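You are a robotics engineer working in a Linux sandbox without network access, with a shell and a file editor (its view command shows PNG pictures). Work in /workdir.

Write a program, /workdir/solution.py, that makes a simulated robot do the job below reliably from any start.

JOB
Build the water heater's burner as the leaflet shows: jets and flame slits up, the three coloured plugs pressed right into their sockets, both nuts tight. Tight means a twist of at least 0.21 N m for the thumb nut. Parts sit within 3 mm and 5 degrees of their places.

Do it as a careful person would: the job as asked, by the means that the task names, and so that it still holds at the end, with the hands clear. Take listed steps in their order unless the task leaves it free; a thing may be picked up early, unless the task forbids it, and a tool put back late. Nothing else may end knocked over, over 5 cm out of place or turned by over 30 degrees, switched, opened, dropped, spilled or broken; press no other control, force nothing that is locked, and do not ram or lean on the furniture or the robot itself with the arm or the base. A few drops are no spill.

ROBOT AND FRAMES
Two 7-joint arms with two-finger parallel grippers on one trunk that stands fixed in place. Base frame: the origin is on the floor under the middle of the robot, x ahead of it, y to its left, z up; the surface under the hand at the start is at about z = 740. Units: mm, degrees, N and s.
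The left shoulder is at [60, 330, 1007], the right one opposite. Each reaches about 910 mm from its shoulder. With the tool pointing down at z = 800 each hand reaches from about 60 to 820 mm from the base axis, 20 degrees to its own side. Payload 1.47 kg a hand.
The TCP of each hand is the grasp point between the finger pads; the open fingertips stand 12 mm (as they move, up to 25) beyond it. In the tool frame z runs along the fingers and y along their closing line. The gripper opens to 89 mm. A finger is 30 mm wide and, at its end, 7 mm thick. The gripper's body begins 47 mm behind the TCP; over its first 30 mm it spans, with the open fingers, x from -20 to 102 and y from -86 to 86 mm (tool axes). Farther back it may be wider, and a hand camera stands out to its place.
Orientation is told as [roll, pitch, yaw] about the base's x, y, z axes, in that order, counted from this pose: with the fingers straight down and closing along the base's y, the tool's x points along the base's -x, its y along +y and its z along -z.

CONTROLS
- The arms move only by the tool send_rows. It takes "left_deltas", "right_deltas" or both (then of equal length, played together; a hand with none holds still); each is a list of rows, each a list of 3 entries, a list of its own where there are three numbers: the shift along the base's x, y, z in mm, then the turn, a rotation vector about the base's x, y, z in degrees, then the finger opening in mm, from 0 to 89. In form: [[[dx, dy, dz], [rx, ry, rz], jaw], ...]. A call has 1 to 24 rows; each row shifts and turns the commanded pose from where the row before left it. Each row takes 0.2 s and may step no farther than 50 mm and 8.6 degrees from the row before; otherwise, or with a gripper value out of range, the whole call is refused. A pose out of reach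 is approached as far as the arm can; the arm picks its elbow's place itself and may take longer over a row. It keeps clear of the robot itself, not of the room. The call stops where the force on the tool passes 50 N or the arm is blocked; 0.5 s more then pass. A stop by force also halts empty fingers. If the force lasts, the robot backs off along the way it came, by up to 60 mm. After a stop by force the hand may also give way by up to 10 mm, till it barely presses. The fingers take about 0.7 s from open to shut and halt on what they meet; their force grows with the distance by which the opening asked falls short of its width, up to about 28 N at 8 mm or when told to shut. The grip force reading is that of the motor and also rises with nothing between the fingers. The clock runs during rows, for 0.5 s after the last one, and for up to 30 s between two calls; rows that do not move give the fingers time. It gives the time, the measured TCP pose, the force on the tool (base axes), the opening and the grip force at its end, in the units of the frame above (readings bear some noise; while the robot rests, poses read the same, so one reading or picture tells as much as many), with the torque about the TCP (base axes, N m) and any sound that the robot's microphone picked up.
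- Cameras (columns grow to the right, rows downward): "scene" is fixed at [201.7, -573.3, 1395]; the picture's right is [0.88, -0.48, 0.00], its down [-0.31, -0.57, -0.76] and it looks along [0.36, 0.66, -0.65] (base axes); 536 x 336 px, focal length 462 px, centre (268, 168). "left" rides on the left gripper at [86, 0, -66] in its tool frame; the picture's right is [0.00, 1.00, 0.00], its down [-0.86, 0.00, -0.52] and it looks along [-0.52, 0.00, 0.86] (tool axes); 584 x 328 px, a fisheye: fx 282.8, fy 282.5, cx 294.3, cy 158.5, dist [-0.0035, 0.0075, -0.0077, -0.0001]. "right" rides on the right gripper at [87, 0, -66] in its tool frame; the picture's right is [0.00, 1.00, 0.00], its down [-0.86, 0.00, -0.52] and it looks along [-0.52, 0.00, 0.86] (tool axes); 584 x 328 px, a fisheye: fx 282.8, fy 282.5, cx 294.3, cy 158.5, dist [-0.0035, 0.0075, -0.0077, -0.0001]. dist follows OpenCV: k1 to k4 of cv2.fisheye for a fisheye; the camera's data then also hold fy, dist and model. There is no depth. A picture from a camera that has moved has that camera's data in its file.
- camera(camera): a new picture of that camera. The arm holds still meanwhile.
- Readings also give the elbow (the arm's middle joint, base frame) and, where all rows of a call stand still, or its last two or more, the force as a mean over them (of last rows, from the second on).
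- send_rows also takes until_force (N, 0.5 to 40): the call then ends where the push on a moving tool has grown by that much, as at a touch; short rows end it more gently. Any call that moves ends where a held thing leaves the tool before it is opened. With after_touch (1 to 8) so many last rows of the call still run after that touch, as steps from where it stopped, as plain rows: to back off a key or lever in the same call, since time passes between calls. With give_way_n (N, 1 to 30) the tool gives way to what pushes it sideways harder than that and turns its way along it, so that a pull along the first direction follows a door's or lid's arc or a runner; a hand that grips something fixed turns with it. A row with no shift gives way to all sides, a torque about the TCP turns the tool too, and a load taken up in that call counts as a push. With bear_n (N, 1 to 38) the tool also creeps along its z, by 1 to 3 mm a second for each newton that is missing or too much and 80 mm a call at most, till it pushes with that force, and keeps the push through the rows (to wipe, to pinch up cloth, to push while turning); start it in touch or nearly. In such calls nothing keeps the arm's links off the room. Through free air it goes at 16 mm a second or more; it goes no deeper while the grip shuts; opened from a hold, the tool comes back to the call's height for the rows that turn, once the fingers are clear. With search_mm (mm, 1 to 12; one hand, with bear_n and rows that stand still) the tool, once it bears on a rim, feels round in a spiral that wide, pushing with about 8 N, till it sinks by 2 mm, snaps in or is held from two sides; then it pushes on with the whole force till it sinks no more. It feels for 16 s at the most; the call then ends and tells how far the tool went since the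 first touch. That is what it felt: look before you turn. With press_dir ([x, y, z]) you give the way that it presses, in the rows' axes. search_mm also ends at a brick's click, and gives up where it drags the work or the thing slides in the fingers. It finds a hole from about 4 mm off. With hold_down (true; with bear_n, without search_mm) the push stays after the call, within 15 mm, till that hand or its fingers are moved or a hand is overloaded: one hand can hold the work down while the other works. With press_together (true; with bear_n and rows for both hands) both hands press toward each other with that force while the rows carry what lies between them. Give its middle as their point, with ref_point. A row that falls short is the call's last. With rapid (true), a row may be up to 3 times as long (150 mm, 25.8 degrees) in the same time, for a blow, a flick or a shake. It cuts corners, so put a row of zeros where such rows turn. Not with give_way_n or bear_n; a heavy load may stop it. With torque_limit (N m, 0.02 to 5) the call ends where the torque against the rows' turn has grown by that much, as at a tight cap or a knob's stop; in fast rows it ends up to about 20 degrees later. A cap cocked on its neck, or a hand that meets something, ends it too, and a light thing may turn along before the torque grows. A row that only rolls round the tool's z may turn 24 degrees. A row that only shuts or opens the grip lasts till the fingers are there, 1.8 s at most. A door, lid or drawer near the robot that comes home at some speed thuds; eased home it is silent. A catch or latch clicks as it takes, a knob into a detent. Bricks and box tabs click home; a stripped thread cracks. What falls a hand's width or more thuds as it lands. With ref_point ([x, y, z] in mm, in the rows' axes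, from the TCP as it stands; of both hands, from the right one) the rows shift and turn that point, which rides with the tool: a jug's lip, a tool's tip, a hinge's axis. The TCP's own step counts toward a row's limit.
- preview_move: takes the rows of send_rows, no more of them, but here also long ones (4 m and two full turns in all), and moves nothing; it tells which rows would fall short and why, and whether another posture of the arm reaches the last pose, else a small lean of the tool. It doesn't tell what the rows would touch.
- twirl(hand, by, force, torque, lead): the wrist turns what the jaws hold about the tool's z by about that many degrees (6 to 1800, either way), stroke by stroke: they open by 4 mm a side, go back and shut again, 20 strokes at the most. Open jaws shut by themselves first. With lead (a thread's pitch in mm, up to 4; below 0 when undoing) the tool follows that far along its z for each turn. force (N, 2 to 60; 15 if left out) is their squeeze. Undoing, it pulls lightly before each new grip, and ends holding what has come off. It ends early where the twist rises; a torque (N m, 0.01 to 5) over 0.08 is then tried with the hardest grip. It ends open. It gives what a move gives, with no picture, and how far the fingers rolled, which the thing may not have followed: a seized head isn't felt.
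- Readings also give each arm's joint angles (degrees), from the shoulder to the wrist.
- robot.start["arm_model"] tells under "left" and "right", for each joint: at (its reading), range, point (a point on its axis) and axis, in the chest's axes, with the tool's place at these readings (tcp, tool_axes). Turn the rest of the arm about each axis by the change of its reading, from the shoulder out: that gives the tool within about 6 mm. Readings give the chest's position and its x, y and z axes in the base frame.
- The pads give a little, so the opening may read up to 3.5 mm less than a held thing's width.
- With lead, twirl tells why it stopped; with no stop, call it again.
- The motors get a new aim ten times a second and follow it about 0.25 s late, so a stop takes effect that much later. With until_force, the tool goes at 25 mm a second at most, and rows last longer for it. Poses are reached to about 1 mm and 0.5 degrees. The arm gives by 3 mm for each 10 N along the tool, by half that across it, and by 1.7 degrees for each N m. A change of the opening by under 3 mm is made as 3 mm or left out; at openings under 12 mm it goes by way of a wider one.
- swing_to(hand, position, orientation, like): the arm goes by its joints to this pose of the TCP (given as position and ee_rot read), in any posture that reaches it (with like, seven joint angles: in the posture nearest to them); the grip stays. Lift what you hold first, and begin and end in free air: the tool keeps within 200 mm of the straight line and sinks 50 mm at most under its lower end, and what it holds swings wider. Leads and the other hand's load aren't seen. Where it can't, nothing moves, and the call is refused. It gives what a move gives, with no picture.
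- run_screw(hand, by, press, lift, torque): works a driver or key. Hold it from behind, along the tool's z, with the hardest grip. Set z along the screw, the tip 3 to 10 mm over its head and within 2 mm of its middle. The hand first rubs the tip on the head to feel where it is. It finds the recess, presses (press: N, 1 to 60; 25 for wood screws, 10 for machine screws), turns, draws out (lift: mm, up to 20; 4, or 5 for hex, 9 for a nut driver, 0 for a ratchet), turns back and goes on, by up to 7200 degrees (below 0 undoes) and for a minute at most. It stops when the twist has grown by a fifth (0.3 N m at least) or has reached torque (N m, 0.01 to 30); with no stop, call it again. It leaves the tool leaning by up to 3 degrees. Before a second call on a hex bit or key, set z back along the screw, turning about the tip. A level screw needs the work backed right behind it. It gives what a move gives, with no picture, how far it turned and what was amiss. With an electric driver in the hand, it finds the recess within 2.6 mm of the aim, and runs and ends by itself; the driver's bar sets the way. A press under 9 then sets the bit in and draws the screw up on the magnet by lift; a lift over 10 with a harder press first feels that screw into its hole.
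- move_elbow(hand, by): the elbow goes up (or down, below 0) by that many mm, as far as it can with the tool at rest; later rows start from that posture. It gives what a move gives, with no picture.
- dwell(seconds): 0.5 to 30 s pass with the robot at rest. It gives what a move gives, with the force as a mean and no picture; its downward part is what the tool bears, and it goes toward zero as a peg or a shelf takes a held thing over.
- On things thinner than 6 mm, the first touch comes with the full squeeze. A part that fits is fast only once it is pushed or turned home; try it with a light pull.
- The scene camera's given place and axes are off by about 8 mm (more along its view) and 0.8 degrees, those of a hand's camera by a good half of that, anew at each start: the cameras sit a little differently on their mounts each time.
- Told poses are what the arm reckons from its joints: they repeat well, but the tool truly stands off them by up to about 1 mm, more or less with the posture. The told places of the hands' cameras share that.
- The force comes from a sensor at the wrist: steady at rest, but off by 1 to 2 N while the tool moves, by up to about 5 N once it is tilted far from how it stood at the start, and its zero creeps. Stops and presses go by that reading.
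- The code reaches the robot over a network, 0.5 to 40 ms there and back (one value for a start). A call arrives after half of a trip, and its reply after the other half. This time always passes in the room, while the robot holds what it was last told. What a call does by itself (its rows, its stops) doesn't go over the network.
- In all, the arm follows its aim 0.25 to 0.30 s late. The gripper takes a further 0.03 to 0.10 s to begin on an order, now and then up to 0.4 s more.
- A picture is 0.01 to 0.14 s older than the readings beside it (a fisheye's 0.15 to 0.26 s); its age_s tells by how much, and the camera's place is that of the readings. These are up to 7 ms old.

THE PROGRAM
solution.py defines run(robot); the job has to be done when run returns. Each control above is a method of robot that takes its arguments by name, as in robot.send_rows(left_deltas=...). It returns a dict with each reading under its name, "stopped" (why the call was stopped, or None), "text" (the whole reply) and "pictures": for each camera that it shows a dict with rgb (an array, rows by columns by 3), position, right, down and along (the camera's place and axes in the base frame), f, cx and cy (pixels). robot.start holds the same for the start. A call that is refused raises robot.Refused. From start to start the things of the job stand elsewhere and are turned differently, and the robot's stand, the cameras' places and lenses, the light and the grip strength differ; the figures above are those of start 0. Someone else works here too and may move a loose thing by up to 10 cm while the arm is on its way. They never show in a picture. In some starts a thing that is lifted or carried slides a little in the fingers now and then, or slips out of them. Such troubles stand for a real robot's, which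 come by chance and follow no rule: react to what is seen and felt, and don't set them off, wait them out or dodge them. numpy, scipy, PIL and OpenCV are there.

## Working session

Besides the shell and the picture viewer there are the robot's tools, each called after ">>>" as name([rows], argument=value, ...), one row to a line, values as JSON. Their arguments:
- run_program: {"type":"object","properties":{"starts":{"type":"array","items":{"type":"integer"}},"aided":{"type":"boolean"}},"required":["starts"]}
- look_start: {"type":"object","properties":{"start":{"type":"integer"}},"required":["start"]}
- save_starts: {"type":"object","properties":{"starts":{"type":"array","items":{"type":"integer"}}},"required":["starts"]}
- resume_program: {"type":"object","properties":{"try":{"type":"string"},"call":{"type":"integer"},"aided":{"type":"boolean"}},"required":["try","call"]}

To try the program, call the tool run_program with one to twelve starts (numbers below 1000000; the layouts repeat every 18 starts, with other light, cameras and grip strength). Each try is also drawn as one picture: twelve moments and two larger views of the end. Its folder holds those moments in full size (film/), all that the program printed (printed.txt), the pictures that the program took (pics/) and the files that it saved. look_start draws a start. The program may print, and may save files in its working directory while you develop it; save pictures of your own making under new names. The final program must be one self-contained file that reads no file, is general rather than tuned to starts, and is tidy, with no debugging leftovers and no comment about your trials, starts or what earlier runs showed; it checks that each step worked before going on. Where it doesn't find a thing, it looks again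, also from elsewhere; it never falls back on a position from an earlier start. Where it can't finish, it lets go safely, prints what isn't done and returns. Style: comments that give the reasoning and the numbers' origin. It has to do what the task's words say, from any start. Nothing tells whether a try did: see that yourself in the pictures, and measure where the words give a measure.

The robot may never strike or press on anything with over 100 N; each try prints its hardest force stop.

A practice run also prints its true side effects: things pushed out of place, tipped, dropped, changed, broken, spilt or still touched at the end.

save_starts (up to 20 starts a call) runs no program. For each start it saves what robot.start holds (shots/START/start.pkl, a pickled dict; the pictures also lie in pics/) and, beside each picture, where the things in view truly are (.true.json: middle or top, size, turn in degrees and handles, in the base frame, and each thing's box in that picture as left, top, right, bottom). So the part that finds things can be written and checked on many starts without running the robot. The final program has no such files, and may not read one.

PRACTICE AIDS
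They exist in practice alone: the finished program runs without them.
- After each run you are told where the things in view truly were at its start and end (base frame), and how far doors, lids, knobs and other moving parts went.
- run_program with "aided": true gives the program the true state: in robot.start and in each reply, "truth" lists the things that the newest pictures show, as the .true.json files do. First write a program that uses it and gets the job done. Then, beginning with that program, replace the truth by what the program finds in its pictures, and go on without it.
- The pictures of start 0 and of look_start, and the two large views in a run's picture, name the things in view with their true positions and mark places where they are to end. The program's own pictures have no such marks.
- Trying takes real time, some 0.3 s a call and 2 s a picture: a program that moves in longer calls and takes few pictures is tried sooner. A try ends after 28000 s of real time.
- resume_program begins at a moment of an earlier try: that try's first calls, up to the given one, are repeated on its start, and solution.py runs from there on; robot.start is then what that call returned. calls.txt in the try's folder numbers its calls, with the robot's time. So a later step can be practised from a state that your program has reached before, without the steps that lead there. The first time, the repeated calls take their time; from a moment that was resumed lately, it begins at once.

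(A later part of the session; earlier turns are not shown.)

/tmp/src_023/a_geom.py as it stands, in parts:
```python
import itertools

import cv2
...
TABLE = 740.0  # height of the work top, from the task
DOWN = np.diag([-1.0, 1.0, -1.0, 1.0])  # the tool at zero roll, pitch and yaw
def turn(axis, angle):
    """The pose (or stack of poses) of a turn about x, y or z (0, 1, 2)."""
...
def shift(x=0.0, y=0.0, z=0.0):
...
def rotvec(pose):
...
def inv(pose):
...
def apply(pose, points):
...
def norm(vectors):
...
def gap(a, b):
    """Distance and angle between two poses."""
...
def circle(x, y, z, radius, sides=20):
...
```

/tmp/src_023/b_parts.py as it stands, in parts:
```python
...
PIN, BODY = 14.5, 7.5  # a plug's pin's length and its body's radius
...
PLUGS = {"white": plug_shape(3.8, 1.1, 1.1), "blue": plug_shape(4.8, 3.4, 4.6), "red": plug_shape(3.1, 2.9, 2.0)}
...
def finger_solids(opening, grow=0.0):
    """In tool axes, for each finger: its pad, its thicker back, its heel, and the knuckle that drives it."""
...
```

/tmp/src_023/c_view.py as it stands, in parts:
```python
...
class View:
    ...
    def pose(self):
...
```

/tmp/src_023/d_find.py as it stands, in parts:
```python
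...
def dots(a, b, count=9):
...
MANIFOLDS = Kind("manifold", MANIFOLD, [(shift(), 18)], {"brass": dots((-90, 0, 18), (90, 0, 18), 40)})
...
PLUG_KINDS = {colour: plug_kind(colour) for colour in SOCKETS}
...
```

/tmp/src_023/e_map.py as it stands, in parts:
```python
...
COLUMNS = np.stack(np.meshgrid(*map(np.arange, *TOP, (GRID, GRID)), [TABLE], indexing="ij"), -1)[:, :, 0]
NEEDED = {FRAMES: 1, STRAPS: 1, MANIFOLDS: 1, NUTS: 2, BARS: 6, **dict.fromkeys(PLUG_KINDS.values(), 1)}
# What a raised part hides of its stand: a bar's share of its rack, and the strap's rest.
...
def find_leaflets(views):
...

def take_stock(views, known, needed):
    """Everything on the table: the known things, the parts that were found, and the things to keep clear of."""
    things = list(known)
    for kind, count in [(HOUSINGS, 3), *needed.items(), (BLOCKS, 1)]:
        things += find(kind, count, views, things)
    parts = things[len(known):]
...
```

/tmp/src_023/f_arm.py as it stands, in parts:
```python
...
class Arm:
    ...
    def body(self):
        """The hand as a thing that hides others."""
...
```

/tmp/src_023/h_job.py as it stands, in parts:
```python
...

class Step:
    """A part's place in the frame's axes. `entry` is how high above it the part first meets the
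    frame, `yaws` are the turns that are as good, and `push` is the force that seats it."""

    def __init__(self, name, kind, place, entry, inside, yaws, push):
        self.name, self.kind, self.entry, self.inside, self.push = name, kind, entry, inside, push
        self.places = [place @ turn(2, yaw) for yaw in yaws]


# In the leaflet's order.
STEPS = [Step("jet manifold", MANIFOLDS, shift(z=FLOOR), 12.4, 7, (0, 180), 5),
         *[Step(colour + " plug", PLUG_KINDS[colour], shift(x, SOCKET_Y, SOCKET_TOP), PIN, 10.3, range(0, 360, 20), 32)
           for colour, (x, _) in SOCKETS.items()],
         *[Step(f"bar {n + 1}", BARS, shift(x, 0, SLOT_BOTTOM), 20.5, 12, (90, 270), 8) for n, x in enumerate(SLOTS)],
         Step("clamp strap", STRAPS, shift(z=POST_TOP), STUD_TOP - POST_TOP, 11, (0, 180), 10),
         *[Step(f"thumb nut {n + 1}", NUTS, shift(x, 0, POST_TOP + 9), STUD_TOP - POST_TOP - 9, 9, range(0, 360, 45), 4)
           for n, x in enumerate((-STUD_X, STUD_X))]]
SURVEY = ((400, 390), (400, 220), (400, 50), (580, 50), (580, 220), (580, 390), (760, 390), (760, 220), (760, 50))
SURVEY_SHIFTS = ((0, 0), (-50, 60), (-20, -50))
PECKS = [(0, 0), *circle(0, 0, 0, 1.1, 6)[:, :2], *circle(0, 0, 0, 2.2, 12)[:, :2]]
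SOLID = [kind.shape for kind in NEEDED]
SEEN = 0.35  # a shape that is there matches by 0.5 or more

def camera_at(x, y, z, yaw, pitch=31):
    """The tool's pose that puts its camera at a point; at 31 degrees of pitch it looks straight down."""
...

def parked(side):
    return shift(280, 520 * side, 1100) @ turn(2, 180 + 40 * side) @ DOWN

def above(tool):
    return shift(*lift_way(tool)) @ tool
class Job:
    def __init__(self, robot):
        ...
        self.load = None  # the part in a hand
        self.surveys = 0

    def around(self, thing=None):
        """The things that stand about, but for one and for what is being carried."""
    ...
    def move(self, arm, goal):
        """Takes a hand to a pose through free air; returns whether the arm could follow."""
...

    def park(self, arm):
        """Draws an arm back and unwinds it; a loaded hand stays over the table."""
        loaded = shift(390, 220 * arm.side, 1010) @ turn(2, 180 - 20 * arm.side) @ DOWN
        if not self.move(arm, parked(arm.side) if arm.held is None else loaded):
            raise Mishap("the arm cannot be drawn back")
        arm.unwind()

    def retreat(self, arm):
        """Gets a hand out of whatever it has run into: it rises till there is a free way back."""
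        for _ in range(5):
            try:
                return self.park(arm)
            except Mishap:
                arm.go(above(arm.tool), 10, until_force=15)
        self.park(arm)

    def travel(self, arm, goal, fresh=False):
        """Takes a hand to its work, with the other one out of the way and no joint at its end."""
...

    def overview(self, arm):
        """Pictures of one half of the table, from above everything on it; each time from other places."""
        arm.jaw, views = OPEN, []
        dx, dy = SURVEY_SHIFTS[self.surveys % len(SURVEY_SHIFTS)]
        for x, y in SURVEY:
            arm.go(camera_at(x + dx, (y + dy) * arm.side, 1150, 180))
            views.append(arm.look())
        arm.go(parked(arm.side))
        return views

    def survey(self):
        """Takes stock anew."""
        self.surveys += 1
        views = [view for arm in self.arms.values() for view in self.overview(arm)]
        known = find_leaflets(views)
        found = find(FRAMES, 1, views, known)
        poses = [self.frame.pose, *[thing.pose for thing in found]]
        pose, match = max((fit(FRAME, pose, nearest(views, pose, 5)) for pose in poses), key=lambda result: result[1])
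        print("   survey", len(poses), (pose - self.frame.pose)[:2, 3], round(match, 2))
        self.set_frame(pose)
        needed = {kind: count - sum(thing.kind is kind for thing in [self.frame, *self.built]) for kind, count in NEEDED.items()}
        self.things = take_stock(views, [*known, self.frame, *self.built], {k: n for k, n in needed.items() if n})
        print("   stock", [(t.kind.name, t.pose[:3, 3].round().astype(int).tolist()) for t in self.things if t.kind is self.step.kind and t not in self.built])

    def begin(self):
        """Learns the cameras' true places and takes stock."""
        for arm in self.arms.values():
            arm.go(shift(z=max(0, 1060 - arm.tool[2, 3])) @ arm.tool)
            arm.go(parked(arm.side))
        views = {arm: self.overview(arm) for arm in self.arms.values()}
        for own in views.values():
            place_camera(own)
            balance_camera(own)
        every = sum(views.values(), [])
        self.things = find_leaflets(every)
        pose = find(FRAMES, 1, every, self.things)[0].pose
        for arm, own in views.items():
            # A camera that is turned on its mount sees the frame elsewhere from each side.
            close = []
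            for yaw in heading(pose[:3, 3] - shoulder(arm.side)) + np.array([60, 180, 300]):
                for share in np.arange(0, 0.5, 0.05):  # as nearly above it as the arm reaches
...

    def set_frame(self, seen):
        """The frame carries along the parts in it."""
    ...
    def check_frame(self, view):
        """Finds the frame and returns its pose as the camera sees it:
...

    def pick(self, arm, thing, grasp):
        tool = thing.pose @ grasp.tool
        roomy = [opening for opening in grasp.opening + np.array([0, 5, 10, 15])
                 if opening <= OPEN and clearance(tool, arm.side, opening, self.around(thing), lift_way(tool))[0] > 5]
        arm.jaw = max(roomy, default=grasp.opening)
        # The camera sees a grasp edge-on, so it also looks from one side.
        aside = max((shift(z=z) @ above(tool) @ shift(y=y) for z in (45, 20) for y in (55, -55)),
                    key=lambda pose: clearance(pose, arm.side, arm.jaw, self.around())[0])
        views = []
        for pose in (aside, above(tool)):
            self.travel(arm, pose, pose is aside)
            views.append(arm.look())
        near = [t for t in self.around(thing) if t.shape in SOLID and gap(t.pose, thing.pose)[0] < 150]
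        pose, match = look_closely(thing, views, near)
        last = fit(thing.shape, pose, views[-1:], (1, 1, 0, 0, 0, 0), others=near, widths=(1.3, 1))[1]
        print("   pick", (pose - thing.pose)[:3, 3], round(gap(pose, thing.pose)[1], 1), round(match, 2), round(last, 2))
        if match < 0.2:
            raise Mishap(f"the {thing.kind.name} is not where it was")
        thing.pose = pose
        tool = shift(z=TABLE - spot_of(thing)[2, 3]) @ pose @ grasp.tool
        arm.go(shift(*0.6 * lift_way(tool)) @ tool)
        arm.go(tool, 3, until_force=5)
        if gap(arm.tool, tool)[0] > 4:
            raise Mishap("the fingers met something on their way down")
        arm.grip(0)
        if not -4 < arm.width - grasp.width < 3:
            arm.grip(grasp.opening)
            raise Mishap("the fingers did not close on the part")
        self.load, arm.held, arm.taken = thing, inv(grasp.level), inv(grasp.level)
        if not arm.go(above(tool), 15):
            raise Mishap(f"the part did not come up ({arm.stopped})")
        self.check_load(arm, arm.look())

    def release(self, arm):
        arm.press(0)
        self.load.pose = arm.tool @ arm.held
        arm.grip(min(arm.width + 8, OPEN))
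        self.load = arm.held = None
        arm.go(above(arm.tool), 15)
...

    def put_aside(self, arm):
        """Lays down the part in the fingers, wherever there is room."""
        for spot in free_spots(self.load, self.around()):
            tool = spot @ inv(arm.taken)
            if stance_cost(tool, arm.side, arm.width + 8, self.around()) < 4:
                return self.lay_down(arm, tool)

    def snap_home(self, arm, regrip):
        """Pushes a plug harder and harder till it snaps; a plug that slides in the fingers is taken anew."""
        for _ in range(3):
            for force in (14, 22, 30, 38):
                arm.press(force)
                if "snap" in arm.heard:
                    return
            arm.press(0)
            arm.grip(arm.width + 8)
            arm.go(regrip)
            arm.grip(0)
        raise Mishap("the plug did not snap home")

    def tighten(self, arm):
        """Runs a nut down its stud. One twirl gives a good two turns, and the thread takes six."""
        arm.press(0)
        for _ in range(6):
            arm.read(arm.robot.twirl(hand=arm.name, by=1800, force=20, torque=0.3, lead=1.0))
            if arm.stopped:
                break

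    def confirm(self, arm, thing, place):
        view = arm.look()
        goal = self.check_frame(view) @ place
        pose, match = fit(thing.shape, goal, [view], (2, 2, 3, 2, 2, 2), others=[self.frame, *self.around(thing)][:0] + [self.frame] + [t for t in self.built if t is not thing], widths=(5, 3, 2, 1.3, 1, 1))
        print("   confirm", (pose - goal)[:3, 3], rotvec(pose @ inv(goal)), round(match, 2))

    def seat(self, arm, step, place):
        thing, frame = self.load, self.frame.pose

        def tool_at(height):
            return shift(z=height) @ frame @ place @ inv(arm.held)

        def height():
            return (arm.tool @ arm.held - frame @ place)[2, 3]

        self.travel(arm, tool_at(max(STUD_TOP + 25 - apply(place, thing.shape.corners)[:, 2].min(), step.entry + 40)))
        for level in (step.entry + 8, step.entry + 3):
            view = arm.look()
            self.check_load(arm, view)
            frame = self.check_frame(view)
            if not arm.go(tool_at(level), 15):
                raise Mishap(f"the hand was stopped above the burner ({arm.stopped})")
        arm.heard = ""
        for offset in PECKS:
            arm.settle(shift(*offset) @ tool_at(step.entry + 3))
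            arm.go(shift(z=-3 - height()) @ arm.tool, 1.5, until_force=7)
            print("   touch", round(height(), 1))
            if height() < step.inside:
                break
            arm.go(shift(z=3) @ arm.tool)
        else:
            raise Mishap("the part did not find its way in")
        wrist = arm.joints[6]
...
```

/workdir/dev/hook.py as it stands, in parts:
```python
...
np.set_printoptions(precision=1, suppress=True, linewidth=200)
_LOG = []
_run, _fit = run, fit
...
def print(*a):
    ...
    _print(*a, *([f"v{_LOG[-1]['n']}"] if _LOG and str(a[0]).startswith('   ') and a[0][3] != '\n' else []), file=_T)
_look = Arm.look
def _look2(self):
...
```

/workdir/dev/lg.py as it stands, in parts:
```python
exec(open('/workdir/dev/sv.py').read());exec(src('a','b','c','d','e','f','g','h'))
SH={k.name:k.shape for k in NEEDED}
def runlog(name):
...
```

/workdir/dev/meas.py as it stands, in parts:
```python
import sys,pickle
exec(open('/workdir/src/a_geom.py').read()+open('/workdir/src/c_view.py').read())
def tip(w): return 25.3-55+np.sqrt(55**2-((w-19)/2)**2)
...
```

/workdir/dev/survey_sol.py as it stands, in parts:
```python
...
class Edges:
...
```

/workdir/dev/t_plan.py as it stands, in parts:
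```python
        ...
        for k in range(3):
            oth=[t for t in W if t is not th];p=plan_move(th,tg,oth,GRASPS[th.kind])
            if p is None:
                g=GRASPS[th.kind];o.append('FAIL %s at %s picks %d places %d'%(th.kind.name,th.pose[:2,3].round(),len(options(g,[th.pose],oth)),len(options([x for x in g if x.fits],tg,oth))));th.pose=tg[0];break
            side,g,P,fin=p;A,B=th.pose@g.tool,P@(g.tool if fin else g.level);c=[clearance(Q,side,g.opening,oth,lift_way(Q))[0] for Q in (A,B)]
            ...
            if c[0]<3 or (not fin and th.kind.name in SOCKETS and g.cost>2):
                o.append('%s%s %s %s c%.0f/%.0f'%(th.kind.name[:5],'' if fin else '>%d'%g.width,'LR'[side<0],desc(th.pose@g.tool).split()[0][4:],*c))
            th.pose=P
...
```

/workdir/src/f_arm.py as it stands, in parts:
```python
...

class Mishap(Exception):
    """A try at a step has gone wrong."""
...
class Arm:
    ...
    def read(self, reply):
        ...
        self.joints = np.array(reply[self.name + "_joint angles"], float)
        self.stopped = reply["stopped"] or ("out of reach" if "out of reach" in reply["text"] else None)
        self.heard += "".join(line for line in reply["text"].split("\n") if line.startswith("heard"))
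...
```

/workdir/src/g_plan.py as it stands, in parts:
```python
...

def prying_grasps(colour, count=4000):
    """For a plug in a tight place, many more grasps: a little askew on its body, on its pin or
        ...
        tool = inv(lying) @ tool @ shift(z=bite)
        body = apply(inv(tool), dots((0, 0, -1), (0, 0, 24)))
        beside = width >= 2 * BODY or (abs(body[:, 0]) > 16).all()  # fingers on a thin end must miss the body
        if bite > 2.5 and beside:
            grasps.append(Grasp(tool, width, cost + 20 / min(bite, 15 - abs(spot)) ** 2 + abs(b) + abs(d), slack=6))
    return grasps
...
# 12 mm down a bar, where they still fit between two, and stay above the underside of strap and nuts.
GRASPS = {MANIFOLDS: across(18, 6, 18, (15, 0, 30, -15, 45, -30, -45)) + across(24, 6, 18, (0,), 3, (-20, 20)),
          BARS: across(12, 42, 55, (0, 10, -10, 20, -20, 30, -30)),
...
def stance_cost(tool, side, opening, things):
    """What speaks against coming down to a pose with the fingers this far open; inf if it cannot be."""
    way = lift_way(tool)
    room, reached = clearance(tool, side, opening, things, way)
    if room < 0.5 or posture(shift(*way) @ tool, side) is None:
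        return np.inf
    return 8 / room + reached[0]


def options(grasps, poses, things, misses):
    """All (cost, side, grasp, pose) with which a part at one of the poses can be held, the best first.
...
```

```bash
cd /workdir && export OPENBLAS_NUM_THREADS=1 && python3 - <<'E'
def sub(f,a,b):
    s=open(f).read(); assert s.count(a)==1,(f,a,s.count(a)); open(f,'w').write(s.replace(a,b))
f='src/g_plan.py'
sub(f,'''        body = apply(inv(tool), dots((0, 0, -1), (0, 0, 24)))
        beside = width >= 2 * BODY or (abs(body[:, 0]) > 16).all()  # fingers on a thin end must miss the body
        if bite > 2.5 and beside:
''','''        body = apply(inv(tool), PLUGS[colour].solids[1])[:, 0]
        if bite > 2.5 and (width >= 2 * BODY or max(body.min(), -body.max()) > 16):  # a grasp on a thin end misses the body
''')
sub('dev/t_plan.py','GRASPS[th.kind])\n','GRASPS[th.kind],[])\n')
s=open('dev/t_plan.py').read().replace('[th.pose],oth))','[th.pose],oth,[]))').replace('tg,oth))))','tg,oth,[]))))').replace("'>%d'%g.width","'>%d(%.1f)'%(g.width,g.cost)");open('dev/t_plan.py','w').write(s)
E
(python3 dev/t_plan.py 0 1 2 3 4 5 6 7 8 > /tmp/p1.txt &  python3 dev/t_plan.py 9 10 11 12 13 14 15 16 17 > /tmp/p2.txt; wait); cat /tmp/p1.txt /tmp/p2.txt
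```

```text
0 27s 
1 29s white>60(4.8) R 4 c4/12
2 27s red R 50 c1/3 | bar R 0 c3/2
3 30s 
4 27s 
5 27s white>60(4.6) R 0 c12/12
6 22s manif L 0 c2/6
7 27s red>60(5.9) R 14 c6/7
8 29s white>60(4.8) R 4 c11/12
9 30s blue>60(5.1) R 5 c5/12
10 30s white>15(0.5) R 10 c2/12
11 31s white>15(2.7) R 4 c5/12 | bar L 0 c2/2
12 20s 
13 35s FAIL manifold at [681. -50.] picks 0 places 110 | blue>60(4.7) R 1 c8/12
14 19s white R 40 c2/2
15 29s white>15(2.5) R 7 c4/12 | red L 40 c3/2
16 24s FAIL white at [ 619. -311.] picks 0 places 232
17 26s 
```

```bash
cd /workdir && export OPENBLAS_NUM_THREADS=1 && sed -n '60,90p' dev/sv.py | cut -c1-220; cat > /tmp/t3.py <<'E'
exec(open('dev/sv.py').read());exec(src('a','b','c','d','e','f','g'))
ims=[plan_pic(load_things(s),1.0) for s in (13,16)]
show([i[100:560,350:1250] for i in ims],1,gamma=1)
W=load_things(13);print([(t.kind.name,t.pose[:3,3].round().tolist()) for t in W if t.kind and t.kind.name in('manifold','strap','leaflet','frame')])
E
python3 /tmp/t3.py
```

```text
    V,m,T=survey(s);cal=pickle.load(open('/workdir/dev/cal.pkl','rb'))
    for a in m: m[a].mount[:]=cal[s,a][0]
    for v in V: v.free=v.clear_of_fingers()
    balance_camera(V[:9]);balance_camera(V[9:18])
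    return V,m,T,cal[s,'right'][1]
def dump_things(things,path):
    pickle.dump([(t.kind.name if t.kind else None,t.shape.solids,t.pose,getattr(t,'belief',0)) for t in things],open(path,'wb'))
def load_things(s):
    K={k.name:k for k in [*NEEDED,LEAFLETS,BLOCKS,HOUSINGS]}
    K.update({k+' plug':K[k] for k in SOCKETS})
    return [Thing(K[n].shape if n and n!='leaflet' else Shape(so,step=200.),p,K.get(n)) for n,so,p,b in pickle.load(open(f'/workdir/dev/map{s}.pkl','rb'))]
def plan_pic(things,sc=.62,extra=()):
    im=np.full((int(760*sc),int(1300*sc),3),255,np.uint8)
    px=lambda p:np.c_[(650-p[:,1])*sc,(1010-p[:,0])*sc].round().astype(np.int32)
    S=sorted([(apply(t.pose,so),t.kind) for t in things for so in t.shape.solids],key=lambda a:a[0][:,2].max())
    for p,k in S:
        c=cv2.applyColorMap(np.uint8([[min(255,(p[:,2].max()-740)*255/200)]]),cv2.COLORMAP_TURBO)[0,0,::-1].tolist()
        cv2.fillConvexPoly(im,cv2.convexHull(px(p)),c)
        if k: cv2.polylines(im,[cv2.convexHull(px(p))],True,(0,0,0))
    for p,c in extra: cv2.polylines(im,[cv2.convexHull(px(p))],True,c)
    return im
[('leaflet', [798.0, -24.0, 740.0]), ('leaflet', [606.0, 475.0, 740.0]), ('leaflet', [801.0, -666.0, 740.0]), ('frame', [591.0, -43.0, 740.0]), ('strap', [745.0, -5.0, 752.0]), ('manifold', [681.0, -50.0, 740.0])]
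```

View /tmp/b.png

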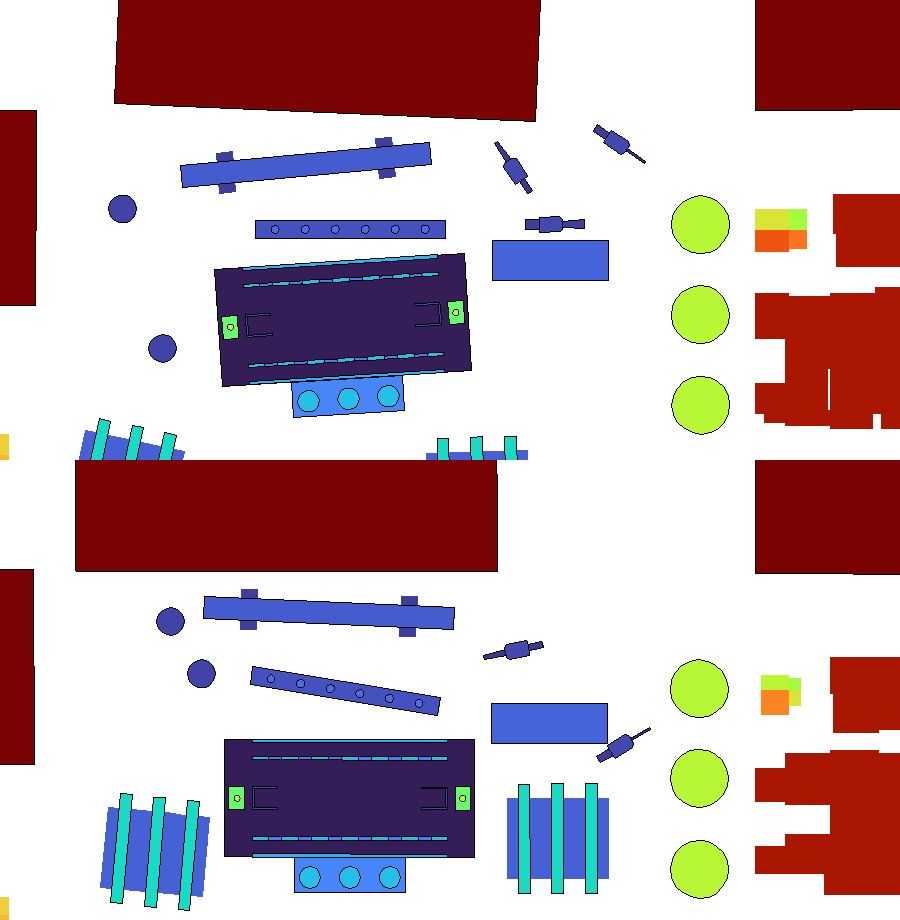

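```bash
cd /workdir && export OPENBLAS_NUM_THREADS=1 && cat > /tmp/t3.py <<'E'
exec(open('dev/sv.py').read());exec(src('a','b','c','d','e','f','g'))
for s,kind in ((13,MANIFOLDS),(16,PLUG_KINDS['white'])):
    W=load_things(s);th=[t for t in W if t.kind is kind][0];oth=[t for t in W if t is not th]
    G=GRASPS[kind]+(prying_grasps('white') if s==16 else []);print(len(G))
    R=[]
    for g in G:
        T=th.pose@g.tool
        for side in (1,-1):
            c,r=clearance(T,side,g.opening,oth,lift_way(T))
            if r: R.append((c,side,g,T,r))
    for c,side,g,T,r in sorted(R,key=lambda r:-r[0])[:6]:
        so=apply(T,np.r_[finger_solids(g.opening),HAND])
        lim=[(t.kind and t.kind.name,int(np.argmin(x)),round(x.min(),1)) for t in oth if (x:=separation(so,HAND_AXES@T[:3,:3].T,lift_way(T),[t])-MARGINS[:13]).min()<4]
        print(round(c,1),side,g.width,round(g.cost,1),'strain',round(r[0],1),lean_and_yaw(T)[0].round(),posture(shift(*lift_way(T))@T,side) is not None,lim)
E
python3 /tmp/t3.py
```

```text
126
0.0 -1 18 0.0 strain 0.0 [0. 0. 0.] True [('frame', 6, np.float64(0.0))]
0.0 1 18 0.0 strain 7.7 [0. 0. 0.] True [('frame', 2, np.float64(0.0))]
0.0 -1 18 0.0 strain 0.6 [0. 0. 0.] True [('frame', 2, np.float64(0.0))]
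0.0 -1 18 0.8 strain 0.3 [0. 0. 0.] True [('frame', 6, np.float64(0.0))]
0.0 -1 18 0.8 strain 0.3 [0. 0. 0.] True [('frame', 2, np.float64(0.0))]
0.0 -1 18 0.8 strain 0.0 [0. 0. 0.] True [('frame', 6, np.float64(0.0))]
1000
-0.6 -1 60 6.2 strain 13.4 [-21.  34.   0.] False [('housing', 3, np.float64(-0.6)), ('bar', 4, np.float64(3.2)), ('block', 4, np.float64(1.5))]
-1.0 -1 2.2 7.6 strain 0.0 [-12.   7.   0.] True [('housing', 9, np.float64(2.3)), ('housing', 3, np.float64(-1.0))]
-1.3 -1 15.0 4.1 strain 0.1 [-15.  -7.  -0.] True [('housing', 8, np.float64(2.9)), ('block', 1, np.float64(-1.3))]
-1.5 -1 60 6.9 strain 5.5 [-19.  31.   0.] True [('housing', 3, np.float64(-1.5)), ('bar', 4, np.float64(2.9)), ('block', 4, np.float64(0.8))]
-1.6 -1 2.2 7.9 strain 0.1 [-14.   5.   0.] True [('housing', 8, np.float64(-1.6))]
-2.1 -1 15.0 4.2 strain 1.0 [-14. -13.  -0.] True [('bar', 8, np.float64(1.3)), ('block', 1, np.float64(-2.1))]
```

```bash
cd /workdir && export OPENBLAS_NUM_THREADS=1 && python3 - <<'E'
def sub(f,a,b):
    s=open(f).read(); assert s.count(a)==1,(f,a,s.count(a)); open(f,'w').write(s.replace(a,b))
f='src/g_plan.py'
sub(f,'count=4000','count=20000')
sub(f,'''    """What speaks against coming down to a pose with the fingers this far open; inf if it cannot be."""
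    way = lift_way(tool)
    room, reached = clearance(tool, side, opening, things, way)
    if room < 0.5 or posture(shift(*way) @ tool, side) is None:
        return np.inf
    return 8 / room + reached[0]
''','''    """What speaks against coming down to a pose with the fingers this far open; inf if it cannot be.
    As a last resort the margins may be used up."""
    way = lift_way(tool)
    room, reached = clearance(tool, side, opening, things, way)
    lifted = posture(shift(*way) @ tool, side) if room > -2 else None
    if lifted is None:
        return np.inf
    return 8 / max(room, 1) + 6 * max(1 - room, 0) + (reached[0] + lifted[0]) / 2
''')
sub(f,'''across(18, 6, 18, (15, 0, 30, -15, 45, -30, -45)) + across(24, 6, 18, (0,), 3, (-20, 20)),''',
'''(across(18, 6, 18, (15, 0, 30, -15, 45, -30, -45)) + across(18, 10, 18, (15, 0, 30), 1)
                      + across(19, 8, 18, (0, 20, -20), 1, (-8, 8)) + across(24, 6, 18, (0,), 3, (-20, 20))),''')
E
(python3 dev/t_plan.py 0 1 2 3 4 5 6 7 8 > /tmp/p1.txt &  python3 dev/t_plan.py 9 10 11 12 13 14 15 16 17 > /tmp/p2.txt; wait); cat /tmp/p1.txt /tmp/p2.txt
```

```text
0 22s 
1 39s white>60(4.8) R 4 c4/12
2 41s red R 50 c1/3 | bar R 0 c3/2
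3 32s 
4 27s 
5 39s white>60(4.6) R 0 c12/12
6 22s 
7 38s red>60(5.7) R 13 c5/8
8 44s white>60(4.8) R 1 c11/12
9 39s blue>60(5.0) R 2 c6/12
10 31s white>15(1.5) R 10 c2/12
11 49s white>15(2.8) R 9 c5/12 | bar L 0 c2/2
12 22s 
13 46s blue>60(4.7) R 1 c8/12
14 21s white R 40 c2/2
15 46s white>15(2.6) R 6 c4/12 | red L 40 c3/2
16 37s white>2(8.7) R 33 c3/12
17 28s 
```

```bash
cd /workdir && export OPENBLAS_NUM_THREADS=1 && python3 - <<'E'
def sub(f,a,b):
    s=open(f).read(); assert s.count(a)==1,(f,a,s.count(a)); open(f,'w').write(s.replace(a,b))
def between(f,a,b,new):
    s=open(f).read(); i=s.index(a); j=s.index(b,i) if b else len(s); open(f,'w').write(s[:i]+new+s[j:])
f='src/h_job.py'
between(f,'class Mishap','SURVEY = ','''class Step:
    """A part's place in the frame's axes, and the turns about it that are as good. `entry` is how high
    above it a part that misses comes to rest; one that sinks `sink` deeper has found its way in."""

    def __init__(self, name, kind, place, yaws, entry, sink):
        self.name, self.kind, self.entry, self.sink = name, kind, entry, sink
        self.places = [place @ turn(2, yaw) for yaw in yaws]


# In the leaflet's order. The manifold meets its cradle's rim first, and a bar the teeth of the combs.
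# A plug sinks 6 mm or more before its fit begins, a nut 4.5 mm before its thread does.
STEPS = [Step("jet manifold", MANIFOLDS, shift(z=FLOOR), (0, 180), 12.4, 5.5),
         *[Step(colour + " plug", PLUG_KINDS[colour], shift(x, SOCKET_Y, SOCKET_TOP), range(0, 360, 20), PIN, 4.2)
           for colour, (x, _) in SOCKETS.items()],
         *[Step(f"bar {n + 1}", BARS, shift(x, 0, SLOT_BOTTOM), (90, 270), 20.5, 9) for n, x in enumerate(SLOTS)],
         Step("clamp strap", STRAPS, shift(z=POST_TOP), (0, 180), STUD_TOP - POST_TOP, 9),
         *[Step(f"thumb nut {n + 1}", NUTS, shift(x, 0, POST_TOP + 9), range(0, 360, 45), STUD_TOP - POST_TOP - 9, 2.7)
           for n, x in enumerate((-STUD_X, STUD_X))]]
''')
sub(f,'PECKS = [(0, 0), *circle(0, 0, 0, 1.1, 6)[:, :2], *circle(0, 0, 0, 2.2, 12)[:, :2]]','PECKS = [(0, 0), *circle(0, 0, 0, 1.1, 6)[:, :2], (0, 0), *circle(0, 0, 0, 2.2, 12)[:, :2], (0, 0)]')
sub(f,'''        self.surveys = 0
''','''        self.surveys = 0
        self.misses = []  # hands and tool poses with which something has gone wrong
''')
between(f,'    def park(self','    def travel','''    def park(self, arm):
        """Draws an arm back and unwinds it."""
        goal = parked(arm.side, arm.held is not None)
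        if not self.move(arm, goal):
            raise Mishap("the arm cannot be drawn back")
        arm.unwind(goal)

    def retreat(self, arm):
        """Gets a hand out of whatever it has run into: it rises till there is a free way back."""
        for _ in range(5):
            try:
                return self.park(arm)
            except Mishap:
                arm.go(above(arm.tool), 10, until_force=15)
        arm.unwind(parked(arm.side, arm.held is not None))

''')
between(f,'def parked','def above','''def parked(side, loaded=False):
    """Where a hand waits; with a load it stays over the table."""
    x, y, z, yaw = (390, 220, 1010, -20) if loaded else (280, 520, 1100, 40)
    return shift(x, y * side, z) @ turn(2, 180 + yaw * side) @ DOWN


''')
between(f,'    def pick(self','    def release','''    def pick(self, arm, thing, grasp):
        """Finds a part again from close by, and takes it."""
        tool = thing.pose @ grasp.tool
        roomy = [opening for opening in grasp.opening + np.array([0, 5, 10, 15])
                 if opening <= OPEN and clearance(tool, arm.side, opening, self.around(thing), lift_way(tool))[0] > 5]
        arm.jaw = max(roomy, default=grasp.opening)
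        # The camera sees a grasp edge-on, so it also looks from one side.
        sides = [(shift(z=z) @ above(tool) @ shift(y=y), 2 - abs(y) / 40 - z / 90) for y in (55, -55, 30, -30) for z in (45, 20)]
        aside, _ = min([(above(tool), 5), *sides], key=lambda option: option[1] + view_cost(option[0], arm.side, arm.jaw, self.around()))
        views = []
        for pose in (aside, above(tool)):
            self.travel(arm, pose, fresh=not views)
            views.append(arm.look())
        near = [t for t in self.around(thing) if t.shape in SOLID and gap(t.pose, thing.pose)[0] < 150]
        pose, match = look_closely(thing, views, near)
        print("   pick", (pose - thing.pose)[:3, 3], round(gap(pose, thing.pose)[1], 1), round(match, 2))
        if match < 0.2:
            raise Mishap("the part is not where it was")
        thing.pose = pose
        self.take(arm, thing, shift(z=TABLE - spot_of(thing)[2, 3]) @ pose @ grasp.tool, inv(grasp.level), grasp.width)

    def take(self, arm, thing, tool, held, width):
        """Comes down to a pose, grips and lifts. `held` is where the part then is in the tool's axes."""
        opening = arm.jaw
        arm.go(shift(*0.6 * lift_way(tool)) @ tool)
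        arm.go(tool, 3, until_force=5)
        if gap(arm.tool, tool)[0] > 4:
            raise Mishap("the fingers met something on their way down")
        arm.grip(0)
        if not -4 < arm.width - width < 3:  # the pads give by up to 3.5 mm
            arm.grip(opening)
            raise Mishap("the fingers did not close on the part")
        self.load, arm.held, arm.taken = thing, held, held
        if not arm.go(above(tool), 5, until_force=20):
            raise Mishap(f"the part did not come up ({arm.stopped})")
        self.check_load(arm, arm.look())

''')
between(f,'    def put_aside','    def snap_home','''    def put_aside(self, arm):
        """Lays down the part in the fingers, wherever there is room."""
        tools = (spot @ inv(arm.taken) for spot in free_spots(self.load, self.around()))
        handy = (tool for tool in tools if stance_cost(tool, arm.side, arm.width + 8, self.around()) < 4)
        for tool in itertools.islice(handy, 0, 30, 10):
            with contextlib.suppress(Mishap):
                return self.lay_down(arm, tool)
            if not self.still_holds(arm):
                return
        raise Mishap("there is nowhere to lay the part down")

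    def still_holds(self, arm):
        """Whether the part is still in the fingers: they are told to shut, so without it they close."""
        if arm.held is not None:
            arm.rest(3)
            if arm.width < 1:
                self.load = arm.held = None
        return arm.held is not None

''')
between(f,'    def tighten',None,'''    def tighten(self, arm):
        """Runs a nut down its stud. One twirl gives a good two turns, and the thread takes six."""
        arm.press(0)
        turned, tight = 0, False
        while not tight and turned < 12 * 360:
            more, tight = arm.twirl(1800)
            turned += max(more, 360 * (not tight))
        print("   turned", turned, tight)
        if tight and turned > 4 * 360:
            return
        for _ in range(3 if tight else 0):  # it has jammed on the way, and comes off again
            if arm.twirl(-1800)[1] or arm.width < 30:
                break
        arm.grip(0)
        raise Mishap("the nut did not run down its stud")

    def insert(self, arm, step, place):
        """Brings the part in the fingers over its place, with frame and part in the same picture, and
        lowers it till it is in. Where it meets a rim it feels for the way in, peck by peck."""
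        frame = self.frame.pose

        def tool_at(height):
            return shift(z=height) @ frame @ place @ inv(arm.held)

        def height():
            return (arm.tool @ arm.held - frame @ place)[2, 3]

        # It arrives clear of the studs if the arm reaches that high, as the frame may have been moved.
        clear = STUD_TOP + 25 - apply(place, self.load.shape.corners)[:, 2].min()
        levels = np.linspace(max(clear, step.entry + 40), step.entry + 30, 6)
        self.travel(arm, tool_at(min(levels, key=lambda level: view_cost(tool_at(level), arm.side, arm.width, []) - level / 10)))
        for level in (step.entry + 8, step.entry + 3):
            view = arm.look()
            self.check_load(arm, view)
            frame = self.check_frame(view)
            if not arm.go(tool_at(level), 5, until_force=10):
                raise Mishap(f"the hand was stopped above the burner ({arm.stopped})")
        rim = step.entry
        for offset in PECKS:
            arm.settle(shift(*offset) @ tool_at(step.entry + 3))
            arm.go(shift(z=-3 - height()) @ arm.tool, 1.5, until_force=7)
            print("   touch", round(height(), 1))
            if not self.still_holds(arm):
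                break
            if height() < rim - step.sink:
                return
            rim = max(rim, min(height(), step.entry + 3))
            arm.go(shift(z=3) @ arm.tool)
        raise Mishap("the part did not find its way in")

    def sits(self, arm, thing, place):
        """Whether a part is seen in its place. Seen from above, its height is twice as doubtful as the rest."""
        view = arm.look()
        goal = self.check_frame(view) @ place
        pose, match = fit(thing.shape, goal, [view], (2, 2, 3, 2, 2, 2), others=[self.frame, *self.built], widths=(5, 3, 2, 1.3, 1, 1))
        print("   confirm", (pose - goal)[:3, 3], rotvec(pose @ inv(goal)), round(match, 2))
        return match > SEEN and norm((pose - goal)[:3, 3] / [3, 3, 7]) < 1 and gap(pose, goal)[1] < 3.5

    def seat(self, arm, step, place):
        """Puts the part in the fingers into the burner. A plug is heard to snap and a nut is felt to come
        tight; the other parts just lie there, so they are looked at, and taken out again if they lie badly."""
        thing, arm.heard = self.load, ""
        self.insert(arm, step, place)
        wrist = arm.joints[6]
        if step.kind is NUTS:
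            self.tighten(arm)
            self.release(arm)
            arm.roll_to(wrist)
        elif step.kind.name in SOCKETS:
            self.snap_home(arm)
            self.release(arm)
        else:
            arm.press(8)
            arm.press(0)
            grip = arm.tool, arm.held, arm.width
            self.release(arm)
            if not self.sits(arm, thing, place):
                self.take(arm, thing, *grip)
                raise Mishap("the part does not sit in its place")
        self.built[thing] = place
        thing.pose = self.frame.pose @ place

    def install(self, step):
        """Takes a part to its place, if need be by way of spots where it can be gripped better."""
        for _ in range(4):
            loose = [t for t in self.things if t.kind is step.kind and t not in self.built]
            for thing in sorted(loose, key=lambda t: abs(t.pose[1, 3])):
                targets = [self.frame.pose @ place for place in step.places]
                plan = plan_move(thing, targets, self.around(thing), GRASPS[step.kind], self.misses)
                if plan:
                    break
            else:
                raise Mishap("there is no way to take the part" if loose else "the part is not to be seen")
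            side, grasp, pose, final = plan
            arm, place = self.arms[side], inv(self.frame.pose) @ pose
            self.misses.append((side, thing.pose @ grasp.tool))  # till it has worked
            self.pick(arm, thing, grasp)
            self.misses[-1] = (side, pose @ grasp.tool)
            if final:
                return self.seat(arm, step, place)
            self.lay_down(arm, pose @ grasp.level)
            self.misses.pop()
            thing.pose = pose
        raise Mishap("the part could not be laid handily")

    def free_hands(self):
        """Empties both hands and parks them. A part that is stuck is left where it is."""
        for arm in self.arms.values():
            if self.still_holds(arm):
                arm.press(0)
                if arm.go(above(arm.tool), 5, until_force=20) or arm.stopped == "out of reach":
                    self.put_aside(arm)
                elif self.still_holds(arm):
                    self.release(arm)
            self.retreat(arm)

    def complete(self, step):
        """Does a step; after a mishap it clears up, takes stock anew and tries again."""
        self.step = step  # debug
        self.misses = []
        for tries_left in range(TRIES)[::-1]:
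            try:
                return self.install(step)
            except Mishap as mishap:
                print(f"{step.name}: {mishap}")
                if not tries_left:
                    raise
            self.free_hands()
            self.survey()


def run(robot):
    job, done = Job(robot), 0
    try:
        job.begin()
        for step in STEPS:
            print("   \\n" + step.name)
            job.complete(step)
            done += 1
    except Mishap as mishap:
        print(f"Stopped: {mishap}. Not done: " + ", ".join(step.name for step in STEPS[done:]))
    try:
        job.free_hands()
    except Mishap as mishap:
        print(f"The hands are not clear: {mishap}")
    if done == len(STEPS):
        print("The burner is built.")
''')
between(f,'    def snap_home','    def tighten','''    def snap_home(self, arm):
        """Pushes a plug harder and harder till it snaps; push fits take up to 30 N. A plug that jams or
        slides in the fingers stands straight again once it is let go, and is then gripped anew."""
        grip = arm.tool
        for _ in range(3):
            for force in (14, 22, 30, 38):
                arm.press(force)
                if "snap" in arm.heard:
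                    return
            arm.press(0)
            arm.grip(arm.width + 8)
            arm.go(grip)
            arm.grip(0)
        raise Mishap("the plug did not snap home")

''')
sub(f,"SEEN = 0.35 ","TRIES = 5\nSEEN = 0.35 ")
sub('src/a_geom.py','import itertools\n','import contextlib\nimport itertools\n')
sub('src/g_plan.py','def options(grasps','''def view_cost(tool, side, opening, things):
    """What speaks against stopping at a pose for a picture."""
    room, reached = clearance(tool, side, opening, things)
    return ROOMY - room + reached[0] if reached else np.inf


def options(grasps''')
sub('src/f_arm.py','''        self.stopped = reply["stopped"] or ("out of reach" if "out of reach" in reply["text"] else None)''',
'''        self.stopped = reply["stopped"] or ("out of reach" if "out of reach" in reply["text"] else None)''')
E
grep -n "regrip\|tool_at(5)" /tmp/src_023/h_job.py; python3 dev/build.py dev/hook.py && python3 -c "import ast;ast.parse(open('solution.py').read())" && python3 -m pyflakes solution.py 2>&1 | head
```

```text
252:    def snap_home(self, arm, regrip):
261:            arm.go(regrip)
307:            self.snap_home(arm, tool_at(5))
python3.13: No module named pyflakes
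```

```bash
cd /workdir && export OPENBLAS_NUM_THREADS=1 && cat > dev/ed.py <<'E'
def sub(f,a,b):
    f='/workdir/src/'+f if '/' not in f else f
    s=open(f).read(); assert s.count(a)==1,(f,a,s.count(a)); open(f,'w').write(s.replace(a,b))
def between(f,a,b,new):
    f='/workdir/src/'+f if '/' not in f else f
    s=open(f).read(); i=s.index(a); j=s.index(b,i) if b else len(s); open(f,'w').write(s[:i]+new+s[j:])
E
python3 - <<'E'
exec(open('dev/ed.py').read())
f='h_job.py'
sub(f,'''    def snap_home(self, arm):''','''    def snap_home(self, arm, home):''')
sub(f,'''        grip = arm.tool
        for _ in range(3):
            for force''','''        for _ in range(3):
            for force''')
sub(f,'arm.go(grip)','arm.go(shift(z=5) @ home)')
sub(f,'self.snap_home(arm)','self.snap_home(arm, home)')
sub(f,'''        self.insert(arm, step, place)
''','''        home = self.insert(arm, step, place)
''')
sub(f,'''rim - step.sink:
                return
''','''rim - step.sink:
                return shift(z=-height()) @ arm.tool
''')
sub(f,'''feels for the way in, peck by peck."""''','''feels for the way in, peck by peck.
        Returns the pose in which the tool would have it right home."""''')
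between(f,'    def overview','    def set_frame','''    def overview(self, arm):
        """Pictures of one half of the table, from above everything on it; each time from other places."""
        arm.jaw, views = OPEN, []
        dx, dy = SURVEY_SHIFTS[self.surveys % len(SURVEY_SHIFTS)]
        for x, y in SURVEY:
            arm.go(camera_at(x + dx, (y + dy) * arm.side, 1150, 180))
            views.append(arm.look())
        arm.go(parked(arm.side))
        return views

    def survey(self):
        """Looks over the table, again if the frame is not to be seen, and takes stock."""
        for _ in SURVEY_SHIFTS:
            halves = {arm: self.overview(arm) for arm in self.arms.values()}
            self.surveys += 1
            if self.frame is None:
                for own in halves.values():
                    place_camera(own)
                    balance_camera(own)
            views = sum(halves.values(), [])
            leaflets = find_leaflets(views)
            # With parts in it the frame is harder to find, but it may still be where it was.
            guesses = [thing.pose for thing in find(FRAMES, 1, views, leaflets) + [self.frame] if thing]
            fits = [fit(FRAME, pose, nearest(views, pose, 5), others=self.riders(pose)) for pose in guesses]
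            pose, match = max(fits, key=lambda result: result[1], default=(None, 0))
            print("   survey", len(guesses), self.frame and (pose - self.frame.pose)[:2, 3], round(match, 2))
            if match > SEEN:
                break
        else:
            raise Mishap("the burner's frame is not to be seen")
        if self.frame is None:
            self.things, self.frame = leaflets, Thing(FRAME, pose, FRAMES)
            for arm, own in halves.items():
                pose = self.calibrate(arm, own, pose)
        self.set_frame(pose)
        missing = {kind: count - sum(thing.kind is kind for thing in self.built) for kind, count in PARTS.items()}
        self.things = take_stock(views, [*leaflets, self.frame, *self.built], missing)
        print("   stock", [(t.kind.name, t.pose[:3, 3].round().astype(int).tolist()) for t in self.things if t.kind is self.step.kind and t not in self.built])

    def calibrate(self, arm, overview, frame):
        """A camera that is turned on its mount sees the frame elsewhere from each side; that tells
        the turn. Returns the frame's pose."""
        close = []
        for yaw in heading(frame[:3, 3] - shoulder(arm.side)) + np.array([60, 180, 300]):
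            for share in np.arange(0, 0.5, 0.05):  # as nearly above it as the arm reaches
                spot = frame[:3, 3] + share * (shoulder(arm.side) - frame[:3, 3])
                tool = camera_at(*spot[:2], 1050, yaw, 20)
                if view_cost(shift(z=20) @ tool, arm.side, OPEN, self.things) < 4:
                    with contextlib.suppress(Mishap):
                        self.travel(arm, tool)
                        close.append(arm.look())
                    break
        self.retreat(arm)
        for widths in ((5, 4, 3, 2, 1.5), (2, 1.5, 1)):
            frame, _ = fit(FRAME, frame, close + nearest(overview, frame, 3), widths=widths, mount_doubt=(0, 0, 0, 0.5, 0.5, 0.5))
            place_camera(overview)
        return frame

    def begin(self):
        for arm in self.arms.values():
            arm.go(shift(z=max(0, 1060 - arm.tool[2, 3])) @ arm.tool)  # above the leaflets' tops
            arm.go(parked(arm.side))
        self.survey()

    def riders(self, frame):
        """The parts in the burner, with its frame at a pose."""
        return [Thing(thing.shape, frame @ place) for thing, place in self.built.items()]

''')
sub(f,'''        self.surveys = 0
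''','''        self.surveys = 0
        self.step = STEPS[0]  # debug
''')
sub(f,'SOLID = [kind.shape for kind in NEEDED]','SOLID = [FRAME, *(kind.shape for kind in PARTS)]')
sub('e_map.py','NEEDED = {FRAMES: 1, STRAPS','PARTS = {STRAPS')
sub('e_map.py','def take_stock(views, known, needed):','def take_stock(views, known, missing):')
sub('e_map.py','''*needed.items(), (BLOCKS, 1)]:
        things += find(kind, count, views, things)''','''*missing.items(), (BLOCKS, 1)]:
        things += find(kind, count, views, things) if count else []''')
E
sed -i 's/^_LOG = \[\]/_LOG = []; NEEDED = {FRAMES: 1, **PARTS}/' dev/hook.py
sed -i "s/^SH={k.name/NEEDED={FRAMES:1,**PARTS};SH={k.name/" dev/lg.py; sed -i "s/K={k.name:k for k in \[\*NEEDED,LEAFLETS,BLOCKS,HOUSINGS\]}/K={k.name:k for k in [FRAMES,*PARTS,LEAFLETS,BLOCKS,HOUSINGS]}/" dev/sv.py
sed -i "s/^_look = Arm.look/_look = Arm.look/" dev/hook.py; python3 dev/build.py dev/hook.py && python3 -c "import ast;ast.parse(open('solution.py').read())"; cat dev/slides.py | head -30
```

```text
import sys,glob,re,numpy as np
np.set_printoptions(precision=1,suppress=True)
for d in sorted(sum([glob.glob(f'/workdir/runs/{a}*') for a in sys.argv[1:]],[])):
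    groups=[];n=0
    for l in open(d+'/trace.txt'):
        if l.startswith('  #'): n=int(l.split()[0][1:])
        if l.startswith('   pick'): groups.append([])
        m=re.match(r'  tru (.*) in tool \[(.*?)\]',l)
        if m and groups: groups[-1].append((n,m[1],np.array(m[2].split(),float)))
        if 'left the tool' in l and l.startswith('  #'): print(d[14:],'SLIP',groups[-1][0][1] if groups[-1] else '',l[:90].strip())
    for g in groups:
        g=[x for x in g if x[1]==g[0][1]]
        if g and np.abs(np.array([x[2] for x in g])-g[0][2]).max()>1.9: print(d[14:],g[0][1],' '.join(f"#{x[0]}{x[2]}" for x in g))
```

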